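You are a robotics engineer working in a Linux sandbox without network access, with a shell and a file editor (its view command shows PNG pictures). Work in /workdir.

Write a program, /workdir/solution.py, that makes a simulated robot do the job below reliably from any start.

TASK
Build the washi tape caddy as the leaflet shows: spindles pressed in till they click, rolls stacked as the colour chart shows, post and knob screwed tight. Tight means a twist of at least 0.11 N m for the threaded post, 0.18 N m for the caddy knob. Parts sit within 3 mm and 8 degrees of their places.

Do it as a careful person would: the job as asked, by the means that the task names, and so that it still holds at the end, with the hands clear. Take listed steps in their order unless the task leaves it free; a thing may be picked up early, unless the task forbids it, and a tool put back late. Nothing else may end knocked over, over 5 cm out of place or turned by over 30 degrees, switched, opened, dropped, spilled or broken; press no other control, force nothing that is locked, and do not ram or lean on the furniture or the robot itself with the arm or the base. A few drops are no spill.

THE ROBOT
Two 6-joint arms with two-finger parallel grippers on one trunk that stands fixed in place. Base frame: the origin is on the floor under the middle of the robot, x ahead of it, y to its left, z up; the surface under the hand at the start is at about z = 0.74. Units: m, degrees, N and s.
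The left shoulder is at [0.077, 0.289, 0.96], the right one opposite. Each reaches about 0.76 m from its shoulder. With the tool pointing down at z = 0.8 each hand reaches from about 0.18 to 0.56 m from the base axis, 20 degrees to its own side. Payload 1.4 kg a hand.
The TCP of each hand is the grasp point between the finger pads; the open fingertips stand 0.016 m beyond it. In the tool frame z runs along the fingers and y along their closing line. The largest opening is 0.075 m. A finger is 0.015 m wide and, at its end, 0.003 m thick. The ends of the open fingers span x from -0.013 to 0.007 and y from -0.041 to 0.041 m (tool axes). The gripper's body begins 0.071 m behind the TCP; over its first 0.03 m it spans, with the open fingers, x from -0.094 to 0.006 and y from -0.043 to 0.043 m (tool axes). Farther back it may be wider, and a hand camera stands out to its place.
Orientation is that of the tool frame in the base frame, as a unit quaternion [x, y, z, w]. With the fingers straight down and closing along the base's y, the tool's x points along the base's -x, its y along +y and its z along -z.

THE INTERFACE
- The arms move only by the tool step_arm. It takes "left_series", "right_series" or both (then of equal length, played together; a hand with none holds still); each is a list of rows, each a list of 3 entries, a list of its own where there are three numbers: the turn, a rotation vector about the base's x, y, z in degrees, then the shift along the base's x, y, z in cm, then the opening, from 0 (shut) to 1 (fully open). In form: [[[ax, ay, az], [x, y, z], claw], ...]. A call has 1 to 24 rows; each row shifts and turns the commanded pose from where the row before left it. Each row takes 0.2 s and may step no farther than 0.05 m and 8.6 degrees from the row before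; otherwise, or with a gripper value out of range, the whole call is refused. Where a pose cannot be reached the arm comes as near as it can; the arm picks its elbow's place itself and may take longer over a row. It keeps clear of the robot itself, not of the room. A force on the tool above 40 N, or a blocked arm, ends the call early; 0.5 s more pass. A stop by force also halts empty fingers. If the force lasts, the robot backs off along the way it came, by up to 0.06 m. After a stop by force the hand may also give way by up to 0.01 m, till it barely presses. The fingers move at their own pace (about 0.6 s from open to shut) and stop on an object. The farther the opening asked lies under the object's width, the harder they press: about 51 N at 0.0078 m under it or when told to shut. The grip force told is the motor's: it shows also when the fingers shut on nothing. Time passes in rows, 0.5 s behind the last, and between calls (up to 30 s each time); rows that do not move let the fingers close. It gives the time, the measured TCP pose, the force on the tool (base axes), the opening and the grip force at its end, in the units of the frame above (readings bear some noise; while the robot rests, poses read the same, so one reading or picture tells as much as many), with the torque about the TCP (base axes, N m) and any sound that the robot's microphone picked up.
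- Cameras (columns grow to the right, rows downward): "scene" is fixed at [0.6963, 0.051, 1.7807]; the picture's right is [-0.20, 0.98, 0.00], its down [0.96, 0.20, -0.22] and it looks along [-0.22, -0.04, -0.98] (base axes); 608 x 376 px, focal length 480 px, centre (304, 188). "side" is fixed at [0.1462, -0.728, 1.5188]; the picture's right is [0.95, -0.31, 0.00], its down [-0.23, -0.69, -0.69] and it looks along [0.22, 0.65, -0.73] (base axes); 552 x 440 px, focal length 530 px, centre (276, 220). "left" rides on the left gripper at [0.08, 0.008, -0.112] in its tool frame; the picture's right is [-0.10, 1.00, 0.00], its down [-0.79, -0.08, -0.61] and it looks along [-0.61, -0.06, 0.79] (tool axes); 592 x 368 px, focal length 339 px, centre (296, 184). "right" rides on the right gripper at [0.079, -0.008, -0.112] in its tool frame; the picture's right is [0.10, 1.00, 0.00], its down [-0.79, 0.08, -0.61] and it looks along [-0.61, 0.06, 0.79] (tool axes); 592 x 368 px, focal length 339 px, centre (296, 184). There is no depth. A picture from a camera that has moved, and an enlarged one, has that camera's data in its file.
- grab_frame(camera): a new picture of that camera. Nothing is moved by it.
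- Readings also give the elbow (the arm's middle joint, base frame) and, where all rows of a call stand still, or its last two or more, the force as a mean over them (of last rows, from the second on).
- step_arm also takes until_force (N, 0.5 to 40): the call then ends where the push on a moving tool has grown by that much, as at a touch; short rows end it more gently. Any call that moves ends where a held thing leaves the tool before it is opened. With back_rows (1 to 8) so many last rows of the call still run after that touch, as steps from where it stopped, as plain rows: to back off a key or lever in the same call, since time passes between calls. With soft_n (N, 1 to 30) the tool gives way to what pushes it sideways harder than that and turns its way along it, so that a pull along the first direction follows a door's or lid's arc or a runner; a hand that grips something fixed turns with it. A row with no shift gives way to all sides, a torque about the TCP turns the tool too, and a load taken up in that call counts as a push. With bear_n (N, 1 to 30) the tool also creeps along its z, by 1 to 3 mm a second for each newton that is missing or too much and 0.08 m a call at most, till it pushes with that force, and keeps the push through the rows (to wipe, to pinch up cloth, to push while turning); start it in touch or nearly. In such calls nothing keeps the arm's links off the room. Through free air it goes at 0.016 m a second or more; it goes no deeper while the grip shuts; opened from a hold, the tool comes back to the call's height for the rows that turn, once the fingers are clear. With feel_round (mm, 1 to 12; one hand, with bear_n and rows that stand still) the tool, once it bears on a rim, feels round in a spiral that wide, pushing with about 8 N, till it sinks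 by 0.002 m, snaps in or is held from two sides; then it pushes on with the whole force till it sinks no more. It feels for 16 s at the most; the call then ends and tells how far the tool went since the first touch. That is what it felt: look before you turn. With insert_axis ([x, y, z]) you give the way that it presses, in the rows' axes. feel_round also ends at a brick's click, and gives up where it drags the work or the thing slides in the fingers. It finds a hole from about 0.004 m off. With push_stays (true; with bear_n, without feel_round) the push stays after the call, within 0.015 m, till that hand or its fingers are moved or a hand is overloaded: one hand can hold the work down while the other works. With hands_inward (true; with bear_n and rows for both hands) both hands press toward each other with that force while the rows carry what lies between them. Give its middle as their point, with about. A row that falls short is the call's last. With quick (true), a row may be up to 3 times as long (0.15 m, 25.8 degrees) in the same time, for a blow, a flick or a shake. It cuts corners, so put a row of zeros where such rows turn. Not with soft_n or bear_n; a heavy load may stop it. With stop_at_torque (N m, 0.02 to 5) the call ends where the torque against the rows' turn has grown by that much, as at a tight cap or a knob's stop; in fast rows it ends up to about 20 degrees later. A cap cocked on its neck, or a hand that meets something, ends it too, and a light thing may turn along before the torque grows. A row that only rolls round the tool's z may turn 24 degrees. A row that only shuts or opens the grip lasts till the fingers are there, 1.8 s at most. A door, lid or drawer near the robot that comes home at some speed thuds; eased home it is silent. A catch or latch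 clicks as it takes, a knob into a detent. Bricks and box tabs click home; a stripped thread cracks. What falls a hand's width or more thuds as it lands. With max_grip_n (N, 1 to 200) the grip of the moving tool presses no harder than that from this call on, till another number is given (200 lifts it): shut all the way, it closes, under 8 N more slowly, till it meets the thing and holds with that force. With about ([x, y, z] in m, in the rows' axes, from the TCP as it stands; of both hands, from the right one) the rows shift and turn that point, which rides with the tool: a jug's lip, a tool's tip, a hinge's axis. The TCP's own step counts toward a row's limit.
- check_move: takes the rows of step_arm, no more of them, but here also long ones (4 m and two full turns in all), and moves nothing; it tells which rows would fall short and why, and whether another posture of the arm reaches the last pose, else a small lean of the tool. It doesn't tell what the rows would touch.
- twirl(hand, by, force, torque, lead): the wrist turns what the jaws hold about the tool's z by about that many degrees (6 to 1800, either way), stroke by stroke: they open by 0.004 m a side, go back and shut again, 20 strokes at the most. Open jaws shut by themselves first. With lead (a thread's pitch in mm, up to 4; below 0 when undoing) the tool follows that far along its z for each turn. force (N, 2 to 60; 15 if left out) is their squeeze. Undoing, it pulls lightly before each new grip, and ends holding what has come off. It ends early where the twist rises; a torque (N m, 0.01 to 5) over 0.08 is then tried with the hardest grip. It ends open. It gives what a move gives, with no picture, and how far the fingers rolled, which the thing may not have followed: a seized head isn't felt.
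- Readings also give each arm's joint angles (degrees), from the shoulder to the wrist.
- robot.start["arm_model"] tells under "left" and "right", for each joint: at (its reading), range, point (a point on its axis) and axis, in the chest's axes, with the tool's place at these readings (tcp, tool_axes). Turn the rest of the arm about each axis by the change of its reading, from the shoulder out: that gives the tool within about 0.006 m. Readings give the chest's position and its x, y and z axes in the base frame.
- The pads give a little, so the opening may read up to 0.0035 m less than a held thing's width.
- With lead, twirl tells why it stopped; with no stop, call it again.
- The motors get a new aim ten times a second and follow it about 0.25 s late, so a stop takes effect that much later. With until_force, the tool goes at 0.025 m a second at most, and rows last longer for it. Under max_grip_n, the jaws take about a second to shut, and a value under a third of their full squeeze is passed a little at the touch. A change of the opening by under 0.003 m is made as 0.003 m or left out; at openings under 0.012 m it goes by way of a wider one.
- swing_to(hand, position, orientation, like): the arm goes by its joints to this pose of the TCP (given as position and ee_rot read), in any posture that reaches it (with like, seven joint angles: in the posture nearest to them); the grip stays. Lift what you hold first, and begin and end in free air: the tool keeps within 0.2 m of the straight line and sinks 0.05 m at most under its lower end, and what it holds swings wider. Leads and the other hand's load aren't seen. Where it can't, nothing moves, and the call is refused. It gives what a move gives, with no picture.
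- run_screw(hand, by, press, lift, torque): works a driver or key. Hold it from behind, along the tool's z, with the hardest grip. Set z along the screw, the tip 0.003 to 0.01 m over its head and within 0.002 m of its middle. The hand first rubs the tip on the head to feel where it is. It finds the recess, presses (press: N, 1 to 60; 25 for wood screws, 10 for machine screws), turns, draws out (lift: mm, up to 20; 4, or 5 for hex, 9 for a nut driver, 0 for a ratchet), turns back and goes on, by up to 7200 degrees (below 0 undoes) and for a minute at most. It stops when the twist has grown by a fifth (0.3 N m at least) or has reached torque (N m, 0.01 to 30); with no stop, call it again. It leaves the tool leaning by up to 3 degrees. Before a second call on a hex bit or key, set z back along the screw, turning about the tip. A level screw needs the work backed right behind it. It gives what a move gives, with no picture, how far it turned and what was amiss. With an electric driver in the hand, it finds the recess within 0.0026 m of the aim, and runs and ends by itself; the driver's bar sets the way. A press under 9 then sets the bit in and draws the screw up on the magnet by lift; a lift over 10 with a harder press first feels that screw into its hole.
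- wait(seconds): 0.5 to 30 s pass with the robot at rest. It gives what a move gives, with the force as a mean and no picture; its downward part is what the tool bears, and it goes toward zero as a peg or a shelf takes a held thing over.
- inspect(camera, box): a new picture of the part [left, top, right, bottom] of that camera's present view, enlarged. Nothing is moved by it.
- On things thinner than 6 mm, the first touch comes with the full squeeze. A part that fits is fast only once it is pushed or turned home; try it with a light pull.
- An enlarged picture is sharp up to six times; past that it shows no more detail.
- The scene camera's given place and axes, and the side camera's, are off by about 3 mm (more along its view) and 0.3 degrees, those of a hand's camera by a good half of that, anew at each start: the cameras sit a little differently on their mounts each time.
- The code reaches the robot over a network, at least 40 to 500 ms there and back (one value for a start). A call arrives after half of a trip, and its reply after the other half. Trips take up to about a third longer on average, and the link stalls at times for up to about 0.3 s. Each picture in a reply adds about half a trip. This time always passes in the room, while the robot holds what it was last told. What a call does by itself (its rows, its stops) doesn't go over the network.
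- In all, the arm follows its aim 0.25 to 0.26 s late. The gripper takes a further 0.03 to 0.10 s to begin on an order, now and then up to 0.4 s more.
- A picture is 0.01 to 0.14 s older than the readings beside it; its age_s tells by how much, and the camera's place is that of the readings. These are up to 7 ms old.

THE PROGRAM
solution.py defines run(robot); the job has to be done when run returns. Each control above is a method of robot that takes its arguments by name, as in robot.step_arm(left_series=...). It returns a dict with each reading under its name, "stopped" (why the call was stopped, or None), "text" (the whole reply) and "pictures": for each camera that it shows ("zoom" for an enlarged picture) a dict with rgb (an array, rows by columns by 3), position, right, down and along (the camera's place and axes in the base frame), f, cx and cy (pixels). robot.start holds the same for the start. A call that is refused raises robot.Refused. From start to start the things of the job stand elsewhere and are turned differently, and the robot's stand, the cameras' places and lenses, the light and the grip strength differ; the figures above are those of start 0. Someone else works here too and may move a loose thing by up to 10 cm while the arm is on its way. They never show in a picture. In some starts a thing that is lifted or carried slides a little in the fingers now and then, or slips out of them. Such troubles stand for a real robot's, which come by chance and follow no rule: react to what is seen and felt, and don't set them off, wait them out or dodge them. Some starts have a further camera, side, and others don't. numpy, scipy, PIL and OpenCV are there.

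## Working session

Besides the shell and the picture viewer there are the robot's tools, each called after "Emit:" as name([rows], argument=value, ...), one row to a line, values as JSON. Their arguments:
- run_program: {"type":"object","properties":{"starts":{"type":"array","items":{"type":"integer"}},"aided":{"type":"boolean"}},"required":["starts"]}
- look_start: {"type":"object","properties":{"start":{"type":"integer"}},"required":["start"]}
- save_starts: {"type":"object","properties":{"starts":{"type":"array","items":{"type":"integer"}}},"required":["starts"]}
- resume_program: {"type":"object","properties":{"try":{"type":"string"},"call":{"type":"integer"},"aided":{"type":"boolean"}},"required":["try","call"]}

Start 0 reads:
time: 0.0
left_position: [0.3164, 0.1115, 0.9689]
left_ee_rot: [0.001, 1.0, -0.002, 0.004]
left_wrist_force: [-0.7, 1.1, -0.1]
left_torque: [0.02, 0.01, 0.01]
left_grip_width: 0.075
left_grasp_force: 0.0
left_joint angles: [32.2, 17.7, 0.0, 86.5, 75.3, 90.1, 32.0]
left_elbow: [0.145, 0.2471, 1.2121]
right_position: [0.334, -0.2106, 0.9692]
right_ee_rot: [-0.002, 1.0, 0.003, -0.001]
right_wrist_force: [-0.9, -0.4, -0.4]
right_torque: [0.06, -0.02, -0.01]
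right_grip_width: 0.075
right_grasp_force: 0.1
right_joint angles: [15.6, 12.7, 0.0, 92.9, 74.4, 89.7, 15.5]
right_elbow: [0.1349, -0.2791, 1.2181]
chest position: [0.0001, 0.0, 0.96]
chest axes: [[1.0, 0.0, 0.0], [0.0, 1.0, 0.0], [0.0, 0.0, 1.0]]
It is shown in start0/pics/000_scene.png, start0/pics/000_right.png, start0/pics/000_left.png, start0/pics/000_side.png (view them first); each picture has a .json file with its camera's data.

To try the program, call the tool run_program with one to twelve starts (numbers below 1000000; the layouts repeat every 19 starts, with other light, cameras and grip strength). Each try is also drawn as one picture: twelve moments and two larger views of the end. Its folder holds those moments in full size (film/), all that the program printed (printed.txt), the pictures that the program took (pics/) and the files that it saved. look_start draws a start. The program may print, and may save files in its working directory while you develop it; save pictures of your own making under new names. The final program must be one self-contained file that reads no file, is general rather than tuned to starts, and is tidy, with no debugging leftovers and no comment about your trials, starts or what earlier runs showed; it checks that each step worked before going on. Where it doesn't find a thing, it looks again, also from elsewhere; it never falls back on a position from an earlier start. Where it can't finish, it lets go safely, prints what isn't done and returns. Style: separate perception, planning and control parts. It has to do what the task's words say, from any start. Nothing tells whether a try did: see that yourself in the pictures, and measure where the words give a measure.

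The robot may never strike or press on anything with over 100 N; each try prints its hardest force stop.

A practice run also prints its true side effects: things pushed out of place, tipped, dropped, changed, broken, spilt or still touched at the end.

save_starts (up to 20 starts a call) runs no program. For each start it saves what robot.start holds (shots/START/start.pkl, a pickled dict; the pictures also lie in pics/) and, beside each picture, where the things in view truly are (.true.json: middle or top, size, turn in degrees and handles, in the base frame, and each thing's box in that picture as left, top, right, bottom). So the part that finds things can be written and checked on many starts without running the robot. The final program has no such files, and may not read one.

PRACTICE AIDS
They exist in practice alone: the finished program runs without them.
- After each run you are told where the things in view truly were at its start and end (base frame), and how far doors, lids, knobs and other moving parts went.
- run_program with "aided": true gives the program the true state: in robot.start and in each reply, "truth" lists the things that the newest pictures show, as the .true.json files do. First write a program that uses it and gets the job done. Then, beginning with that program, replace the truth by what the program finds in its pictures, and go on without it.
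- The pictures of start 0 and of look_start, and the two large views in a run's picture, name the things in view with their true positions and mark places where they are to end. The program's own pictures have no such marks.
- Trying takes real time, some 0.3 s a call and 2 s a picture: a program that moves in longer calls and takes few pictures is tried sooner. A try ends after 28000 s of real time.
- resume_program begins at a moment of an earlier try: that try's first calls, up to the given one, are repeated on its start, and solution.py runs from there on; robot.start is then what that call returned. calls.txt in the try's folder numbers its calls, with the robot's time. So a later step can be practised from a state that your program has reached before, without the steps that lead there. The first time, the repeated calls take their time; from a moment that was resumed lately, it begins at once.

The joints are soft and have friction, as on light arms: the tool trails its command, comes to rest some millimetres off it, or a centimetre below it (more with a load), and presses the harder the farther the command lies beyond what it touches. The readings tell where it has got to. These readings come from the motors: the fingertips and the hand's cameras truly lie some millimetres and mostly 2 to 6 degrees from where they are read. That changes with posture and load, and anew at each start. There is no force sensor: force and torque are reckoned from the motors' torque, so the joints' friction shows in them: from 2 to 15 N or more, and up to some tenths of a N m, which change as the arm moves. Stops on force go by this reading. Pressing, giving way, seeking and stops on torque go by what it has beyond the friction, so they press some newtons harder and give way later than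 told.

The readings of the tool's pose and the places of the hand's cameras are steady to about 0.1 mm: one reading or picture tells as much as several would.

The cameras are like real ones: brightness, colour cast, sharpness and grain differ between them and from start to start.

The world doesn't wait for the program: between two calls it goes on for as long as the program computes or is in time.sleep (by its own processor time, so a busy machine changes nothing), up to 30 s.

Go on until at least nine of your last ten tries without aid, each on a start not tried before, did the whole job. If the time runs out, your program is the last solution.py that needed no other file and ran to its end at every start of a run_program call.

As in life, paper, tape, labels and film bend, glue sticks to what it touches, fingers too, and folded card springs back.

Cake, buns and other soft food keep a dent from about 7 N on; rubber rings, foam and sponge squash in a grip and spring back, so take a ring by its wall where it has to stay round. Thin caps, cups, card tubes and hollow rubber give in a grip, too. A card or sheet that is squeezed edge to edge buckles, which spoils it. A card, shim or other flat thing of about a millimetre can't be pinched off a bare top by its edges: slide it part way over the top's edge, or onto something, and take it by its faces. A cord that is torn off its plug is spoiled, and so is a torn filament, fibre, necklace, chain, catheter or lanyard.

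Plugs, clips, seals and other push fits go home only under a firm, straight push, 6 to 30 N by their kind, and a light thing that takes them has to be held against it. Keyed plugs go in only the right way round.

```bash
cd /workdir; ls -laR . | head -60; nproc; free -g; python3 -c "import numpy, scipy, cv2, PIL; print(numpy.__version__, scipy.__version__, cv2.__version__, PIL.__version__)"; python3 --version
```

```text
.:
total 16
drwxr-xr-x  4 agent agent 4096 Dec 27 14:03 .
drwxr-xr-x 22 root  root  4096 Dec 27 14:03 ..
drwxr-xr-x  2 agent agent 4096 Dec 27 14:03 pics
drwxr-xr-x  3 agent agent 4096 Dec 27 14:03 start0

./pics:
total 8
drwxr-xr-x 2 agent agent 4096 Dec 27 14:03 .
drwxr-xr-x 4 agent agent 4096 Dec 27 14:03 ..

./start0:
total 12
drwxr-xr-x 3 agent agent 4096 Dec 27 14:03 .
drwxr-xr-x 4 agent agent 4096 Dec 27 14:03 ..
drwxr-xr-x 2 agent agent 4096 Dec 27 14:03 pics

./start0/pics:
total 1464
drwxr-xr-x 2 agent agent   4096 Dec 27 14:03 .
drwxr-xr-x 3 agent agent   4096 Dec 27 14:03 ..
-rw-r--r-- 1 agent agent    200 Jan  1  1970 000_left.json
-rw-r--r-- 1 agent agent 355750 Jan  1  1970 000_left.png
-rw-r--r-- 1 agent agent    198 Jan  1  1970 000_right.json
-rw-r--r-- 1 agent agent 342286 Jan  1  1970 000_right.png
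-rw-r--r-- 1 agent agent    196 Jan  1  1970 000_scene.json
-rw-r--r-- 1 agent agent 350745 Jan  1  1970 000_scene.png
-rw-r--r-- 1 agent agent    196 Jan  1  1970 000_side.json
-rw-r--r-- 1 agent agent 419978 Jan  1  1970 000_side.png
2
               total        used        free      shared  buff/cache   available
Mem:               3           0           3           0           0           3
Swap:              0           0           0
2.3.5 1.16.1 4.12.0 12.3.0
Python 3.13.15
```

View /workdir/start0/pics/000_scene.png

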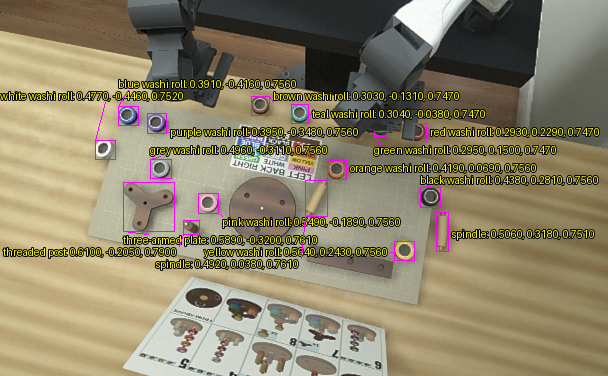

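View /workdir/start0/pics/000_right.png

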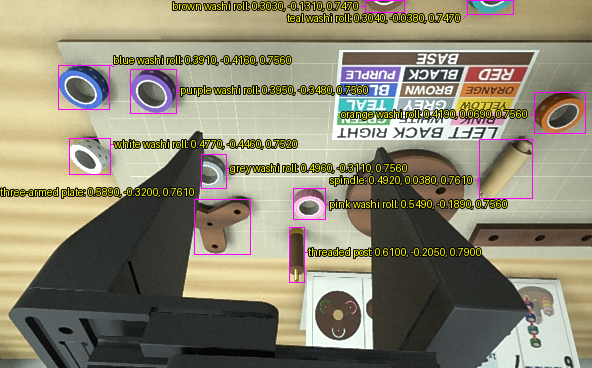

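View /workdir/start0/pics/000_left.png

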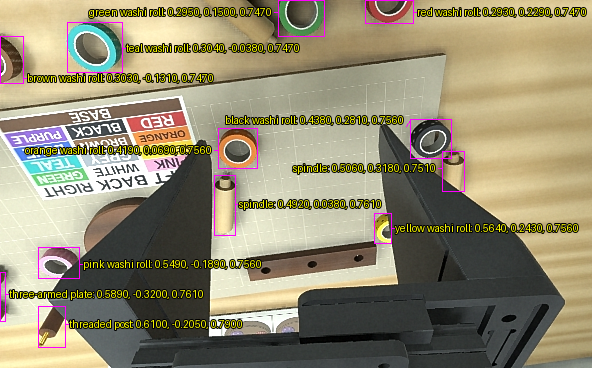

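View /workdir/start0/pics/000_side.png

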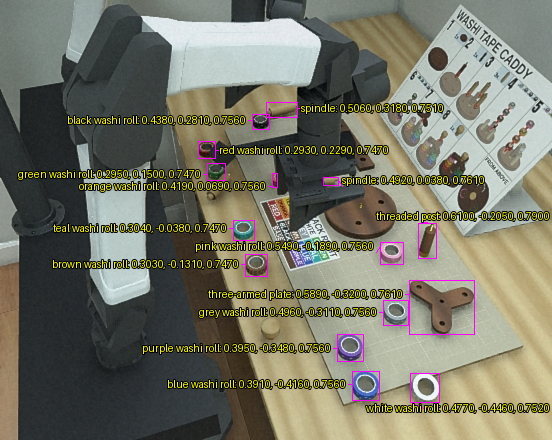

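Emit:
save_starts(starts=[0,1,2,3,4,5,6,7,8,9,10,11,12,13,14,15,16,17,18])

```text
shots/0: start.pkl, pics/000_scene.true.json, pics/000_right.true.json, pics/000_left.true.json, pics/000_side.true.json
shots/1: start.pkl, pics/000_scene.true.json, pics/000_right.true.json, pics/000_left.true.json, pics/000_side.true.json
shots/2: start.pkl, pics/000_scene.true.json, pics/000_right.true.json, pics/000_left.true.json, pics/000_side.true.json
shots/3: start.pkl, pics/000_scene.true.json, pics/000_right.true.json, pics/000_left.true.json, pics/000_side.true.json
shots/4: start.pkl, pics/000_scene.true.json, pics/000_right.true.json, pics/000_left.true.json, pics/000_side.true.json
shots/5: start.pkl, pics/000_scene.true.json, pics/000_right.true.json, pics/000_left.true.json, pics/000_side.true.json
shots/6: start.pkl, pics/000_scene.true.json, pics/000_right.true.json, pics/000_left.true.json, pics/000_side.true.json
shots/7: start.pkl, pics/000_scene.true.json, pics/000_right.true.json, pics/000_left.true.json, pics/000_side.true.json
shots/8: start.pkl, pics/000_scene.true.json, pics/000_right.true.json, pics/000_left.true.json, pics/000_side.true.json
shots/9: start.pkl, pics/000_scene.true.json, pics/000_right.true.json, pics/000_left.true.json, pics/000_side.true.json
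shots/10: start.pkl, pics/000_scene.true.json, pics/000_right.true.json, pics/000_left.true.json, pics/000_side.true.json
shots/11: start.pkl, pics/000_scene.true.json, pics/000_right.true.json, pics/000_left.true.json, pics/000_side.true.json
shots/12: start.pkl, pics/000_scene.true.json, pics/000_right.true.json, pics/000_left.true.json, pics/000_side.true.json
shots/13: start.pkl, pics/000_scene.true.json, pics/000_right.true.json, pics/000_left.true.json, pics/000_side.true.json
shots/14: start.pkl, pics/000_scene.true.json, pics/000_right.true.json, pics/000_left.true.json, pics/000_side.true.json
shots/15: start.pkl, pics/000_scene.true.json, pics/000_right.true.json, pics/000_left.true.json, pics/000_side.true.json
shots/16: start.pkl, pics/000_scene.true.json, pics/000_right.true.json, pics/000_left.true.json, pics/000_side.true.json
shots/17: start.pkl, pics/000_scene.true.json, pics/000_right.true.json, pics/000_left.true.json, pics/000_side.true.json
shots/18: start.pkl, pics/000_scene.true.json, pics/000_right.true.json, pics/000_left.true.json, pics/000_side.true.json
```

```bash
cd /workdir; cat start0/pics/*.json; ls -R shots | head -40
```

```text
{"position": [0.2356, 0.1205, 1.0804], "right": [0.1008, 0.9949, -0.0027], "down": [0.7801, -0.0774, 0.6209], "along": [0.6176, -0.0647, -0.7838], "f": 339.3, "cx": 296.0, "cy": 184.0, "age_s": 0.027}{"position": [0.2548, -0.2193, 1.0815], "right": [-0.0997, 0.995, 0.0041], "down": [0.7867, 0.0763, 0.6125], "along": [0.6092, 0.0643, -0.7904], "f": 339.3, "cx": 296.0, "cy": 184.0, "age_s": 0.026}{"position": [0.6963, 0.051, 1.7807], "right": [-0.2015, 0.9795, 0.0], "down": [0.9553, 0.1965, -0.221], "along": [-0.2165, -0.0445, -0.9753], "f": 480.5, "cx": 304.0, "cy": 188.0, "age_s": 0.102}{"position": [0.1462, -0.728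, 1.5188], "right": [0.9491, -0.3149, 0.0], "down": [-0.2286, -0.689, -0.6877], "along": [0.2165, 0.6528, -0.726], "f": 529.6, "cx": 276.0, "cy": 220.0, "age_s": 0.087}shots:
0
1
10
11
12
13
14
15
16
17
18
2
3
4
5
6
7
8
9

shots/0:
pics
start.pkl

shots/0/pics:
000_left.json
000_left.png
000_left.true.json
000_right.json
000_right.png
000_right.true.json
000_scene.json
000_scene.png
000_scene.true.json
000_side.json
000_side.png
000_side.true.json

shots/1:
```

```bash
cd /workdir; cat shots/0/pics/000_scene.true.json; echo; python3 -c "
import pickle
s=pickle.load(open('shots/0/start.pkl','rb'))
for k,v in s.items():
    if k=='pictures':
        for c,p in v.items(): print(c,{a:(b if a!='rgb' else b.shape) for a,b in p.items()})
    else: print(k,repr(v))
"
```

```text
{"time_s": 0.0, "things": [{"name": "black washi roll", "centre": [0.438, 0.281, 0.756], "size": [0.04, 0.038, 0.015], "yaw": 133.0, "tilt": 0, "foot_top_z": [0.749, 0.764], "box": [420, 187, 440, 207]}, {"name": "brown washi roll", "centre": [0.303, -0.131, 0.747], "size": [0.04, 0.038, 0.015], "yaw": -73.0, "tilt": 0, "foot_top_z": [0.74, 0.755], "box": [251, 96, 269, 115]}, {"name": "grey washi roll", "centre": [0.496, -0.311, 0.756], "size": [0.04, 0.038, 0.015], "yaw": -29.0, "tilt": 0, "foot_top_z": [0.749, 0.764], "box": [150, 159, 171, 178]}, {"name": "white washi roll", "centre": [0.477, -0.446, 0.752], "size": [0.04, 0.038, 0.015], "yaw": 140.0, "tilt": 15, "foot_top_z": [0.738, 0.767], "box": [95, 140, 115, 159]}, {"name": "red washi roll", "centre": [0.293, 0.229, 0.747], "size": [0.04, 0.038, 0.015], "yaw": -82.0, "tilt": 0, "foot_top_z": [0.74, 0.755], "box": [413, 123, 426, 141]}, {"name": "orange washi roll", "centre": [0.419, 0.069, 0.756], "size": [0.04, 0.038, 0.015], "yaw": -58.0, "tilt":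 0, "foot_top_z": [0.749, 0.764], "box": [327, 160, 346, 179]}, {"name": "yellow washi roll", "centre": [0.564, 0.243, 0.756], "size": [0.04, 0.038, 0.015], "yaw": -114.0, "tilt": 0, "foot_top_z": [0.749, 0.764], "box": [394, 241, 414, 260]}, {"name": "pink washi roll", "centre": [0.549, -0.189, 0.756], "size": [0.04, 0.038, 0.015], "yaw": 125.0, "tilt": 0, "foot_top_z": [0.749, 0.764], "box": [198, 193, 218, 213]}, {"name": "purple washi roll", "centre": [0.395, -0.348, 0.756], "size": [0.04, 0.038, 0.015], "yaw": -98.0, "tilt": 0, "foot_top_z": [0.749, 0.764], "box": [147, 113, 166, 133]}, {"name": "blue washi roll", "centre": [0.391, -0.416, 0.756], "size": [0.04, 0.038, 0.015], "yaw": 116.0, "tilt": 0, "foot_top_z": [0.749, 0.764], "box": [118, 106, 138, 125]}, {"name": "teal washi roll", "centre": [0.304, -0.038, 0.747], "size": [0.04, 0.038, 0.015], "yaw": -8.0, "tilt": 0, "foot_top_z": [0.74, 0.755], "box": [291, 104, 308, 123]}, {"name": "green washi roll", "centre": [0.295, 0.15, 0.747], "size": [0.04, 0.038, 0.015], "yaw": 109.0, "tilt": 0, "foot_top_z": [0.74, 0.755], "box": [374, 131, 387, 136]}, {"name": "three-armed plate", "centre": [0.589, -0.32, 0.761], "size": [0.11, 0.1, 0.008], "yaw": -90.0, "tilt": 0, "foot_top_z": [0.757, 0.765], "box": [123, 182, 174, 231]}, {"name": "threaded post", "centre": [0.61, -0.205, 0.79], "size": [0.02, 0.02, 0.082], "yaw": 90.0, "tilt": 0, "foot_top_z": [0.749, 0.831], "box": [183, 220, 199, 234]}, {"name": "spindle", "centre": [0.506, 0.318, 0.751], "size": [0.023, 0.023, 0.084], "yaw": 95.0, "tilt": 90, "foot_top_z": [0.738, 0.765], "box": [436, 212, 448, 251]}, {"name": "spindle", "centre": [0.492, 0.038, 0.761], "size": [0.023, 0.023, 0.084], "yaw": -104.0, "tilt": 90, "foot_top_z": [0.744, 0.777], "box": [305, 180,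 327, 216]}]}
stopped None
text 'time: 0.0\nleft_position: [0.3164, 0.1115, 0.9689]\nleft_ee_rot: [0.001, 1.0, -0.002, 0.004]\nleft_wrist_force: [-0.7, 1.1, -0.1]\nleft_torque: [0.02, 0.01, 0.01]\nleft_grip_width: 0.075\nleft_grasp_force: 0.0\nleft_joint angles: [32.2, 17.7, 0.0, 86.5, 75.3, 90.1, 32.0]\nleft_elbow: [0.145, 0.2471, 1.2121]\nright_position: [0.334, -0.2106, 0.9692]\nright_ee_rot: [-0.002, 1.0, 0.003, -0.001]\nright_wrist_force: [-0.9, -0.4, -0.4]\nright_torque: [0.06, -0.02, -0.01]\nright_grip_width: 0.075\nright_grasp_force: 0.1\nright_joint angles: [15.6, 12.7, 0.0, 92.9, 74.4, 89.7, 15.5]\nright_elbow: [0.1349, -0.2791, 1.2181]\nchest position: [0.0001, 0.0, 0.96]\nchest axes: [[1.0, 0.0, 0.0], [0.0, 1.0, 0.0], [0.0, 0.0, 1.0]]'
time 0.0
left_position [0.3164, 0.1115, 0.9689]
left_ee_rot [0.001, 1.0, -0.002, 0.004]
left_wrist_force [-0.7, 1.1, -0.1]
left_torque [0.02, 0.01, 0.01]
left_grip_width 0.075
left_grasp_force 0.0
left_joint angles [32.2, 17.7, 0.0, 86.5, 75.3, 90.1, 32.0]
left_elbow [0.145, 0.2471, 1.2121]
right_position [0.334, -0.2106, 0.9692]
right_ee_rot [-0.002, 1.0, 0.003, -0.001]
right_wrist_force [-0.9, -0.4, -0.4]
right_torque [0.06, -0.02, -0.01]
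right_grip_width 0.075
right_grasp_force 0.1
right_joint angles [15.6, 12.7, 0.0, 92.9, 74.4, 89.7, 15.5]
right_elbow [0.1349, -0.2791, 1.2181]
chest position [0.0001, 0.0, 0.96]
chest axes [[1.0, 0.0, 0.0], [0.0, 1.0, 0.0], [0.0, 0.0, 1.0]]
scene {'position': array([0.6963, 0.051 , 1.7807]), 'right': array([-0.2015,  0.9795,  0.    ]), 'down': array([ 0.9553,  0.1965, -0.221 ]), 'along': array([-0.2165, -0.0445, -0.9753]), 'f': 480.5, 'cx': 304.0, 'cy': 188.0, 'age_s': 0.102, 'rgb': (376, 608, 3)}
right {'position': array([ 0.2548, -0.2193,  1.0815]), 'right': array([-0.0997,  0.995 ,  0.0041]), 'down': array([0.7867, 0.0763, 0.6125]), 'along': array([ 0.6092,  0.0643, -0.7904]), 'f': 339.3, 'cx': 296.0, 'cy': 184.0, 'age_s': 0.026, 'rgb': (368, 592, 3)}
left {'position': array([0.2356, 0.1205, 1.0804]), 'right': array([ 0.1008,  0.9949, -0.0027]), 'down': array([ 0.7801, -0.0774,  0.6209]), 'along': array([ 0.6176, -0.0647, -0.7838]), 'f': 339.3, 'cx': 296.0, 'cy': 184.0, 'age_s': 0.027, 'rgb': (368, 592, 3)}
side {'position': array([ 0.1462, -0.728 ,  1.5188]), 'right': array([ 0.9491, -0.3149,  0.    ]), 'down': array([-0.2286, -0.689 , -0.6877]), 'along': array([ 0.2165,  0.6528, -0.726 ]), 'f': 529.6, 'cx': 276.0, 'cy': 220.0, 'age_s': 0.087, 'rgb': (440, 552, 3)}
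arm_model {'left': {'at': [32.16, 17.67, 0.0, 86.51, 75.26, 90.11, 32.01], 'range': [[-148.0, 173.0], [-88.0, 118.0], [0.0, 0.0], [2.0, 175.0], [-88.0, 88.0], [2.0, 178.0], [-118.0, 118.0]], 'point': [[0.06, 0.3, -0.0409], [0.0769, 0.2893, 0.0], [0.0769, 0.2893, 0.0], [0.1447, 0.2467, 0.2516], [0.3583, 0.1124, 0.2497], [0.3923, 0.091, 0.1761], [0.3592, 0.1119, 0.1404]], 'axis': [[0.0, 0.0, -1.0], [0.5323, 0.8465, 0.0], [0.0, 0.0, 0.0], [0.5323, 0.8465, 0.0], [0.5323, 0.8465, 0.0], [0.8465, -0.5323, 0.01], [-0.0095, 0.0037, 0.9999]], 'slides': [False, False, False, False, False, False, False], 'tcp': [0.3165, 0.1115, 0.009], 'tool_axes': [[-1.0, 0.0026, -0.0095], [0.0026, 1.0, -0.0037], [0.0095, -0.0037, -0.9999]]}, 'right': {'at': [15.62, 12.68, 0.0, 92.93, 74.39, 89.74, 15.45], 'range': [[-148.0, 173.0], [-88.0, 118.0], [0.0, 0.0], [2.0, 175.0], [-88.0, 88.0], [2.0, 178.0], [-118.0, 118.0]], 'point': [[0.06, -0.3, -0.0409], [0.0793, -0.2946, 0.0], [0.0793, -0.2946, 0.0], [0.1351, -0.279, 0.2576], [0.3779, -0.2111, 0.2494], [0.4159, -0.2005, 0.1754], [0.3778, -0.211, 0.1401]], 'axis': [[0.0, 0.0, 1.0], [-0.2692, 0.9631, 0.0], [0.0, 0.0, 0.0], [-0.2692, 0.9631, 0.0], [-0.2692, 0.9631, 0.0], [-0.9631, -0.2692, 0.0], [-0.0012, 0.0044, -1.0]], 'slides': [False, False, False, False, False, False, False], 'tcp': [0.3337, -0.2105, 0.0092], 'tool_axes': [[-1.0, -0.0028, 0.0012], [-0.0028, 1.0, 0.0044], [-0.0012, 0.0044, -1.0]]}}
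```

```bash
cd /workdir; mkdir -p tmp; python3 -c "
from PIL import Image
import numpy as np
for k in range(0,19,6):
    ims=[Image.open(f'shots/{i}/pics/000_scene.png') for i in range(k,min(k+6,19))]
    W=max(i.width for i in ims);H=max(i.height for i in ims)
    m=Image.new('RGB',(W*2,H*3))
    for j,i in enumerate(ims): m.paste(i,((j%2)*W,(j//2)*H))
    m.save(f'tmp/m{k}.png')
    print([i.size for i in ims])
"; ls shots/*/pics/*side.png
```

```text
[(608, 376), (608, 376), (608, 376), (608, 376), (608, 376), (608, 376)]
[(608, 376), (608, 376), (608, 376), (608, 376), (608, 376), (608, 376)]
[(608, 376), (608, 376), (608, 376), (608, 376), (608, 376), (608, 376)]
[(608, 376)]
shots/0/pics/000_side.png
shots/1/pics/000_side.png
shots/10/pics/000_side.png
shots/11/pics/000_side.png
shots/12/pics/000_side.png
shots/13/pics/000_side.png
shots/14/pics/000_side.png
shots/15/pics/000_side.png
shots/16/pics/000_side.png
shots/17/pics/000_side.png
shots/18/pics/000_side.png
shots/2/pics/000_side.png
shots/3/pics/000_side.png
shots/4/pics/000_side.png
shots/5/pics/000_side.png
shots/6/pics/000_side.png
shots/7/pics/000_side.png
shots/8/pics/000_side.png
shots/9/pics/000_side.png
```

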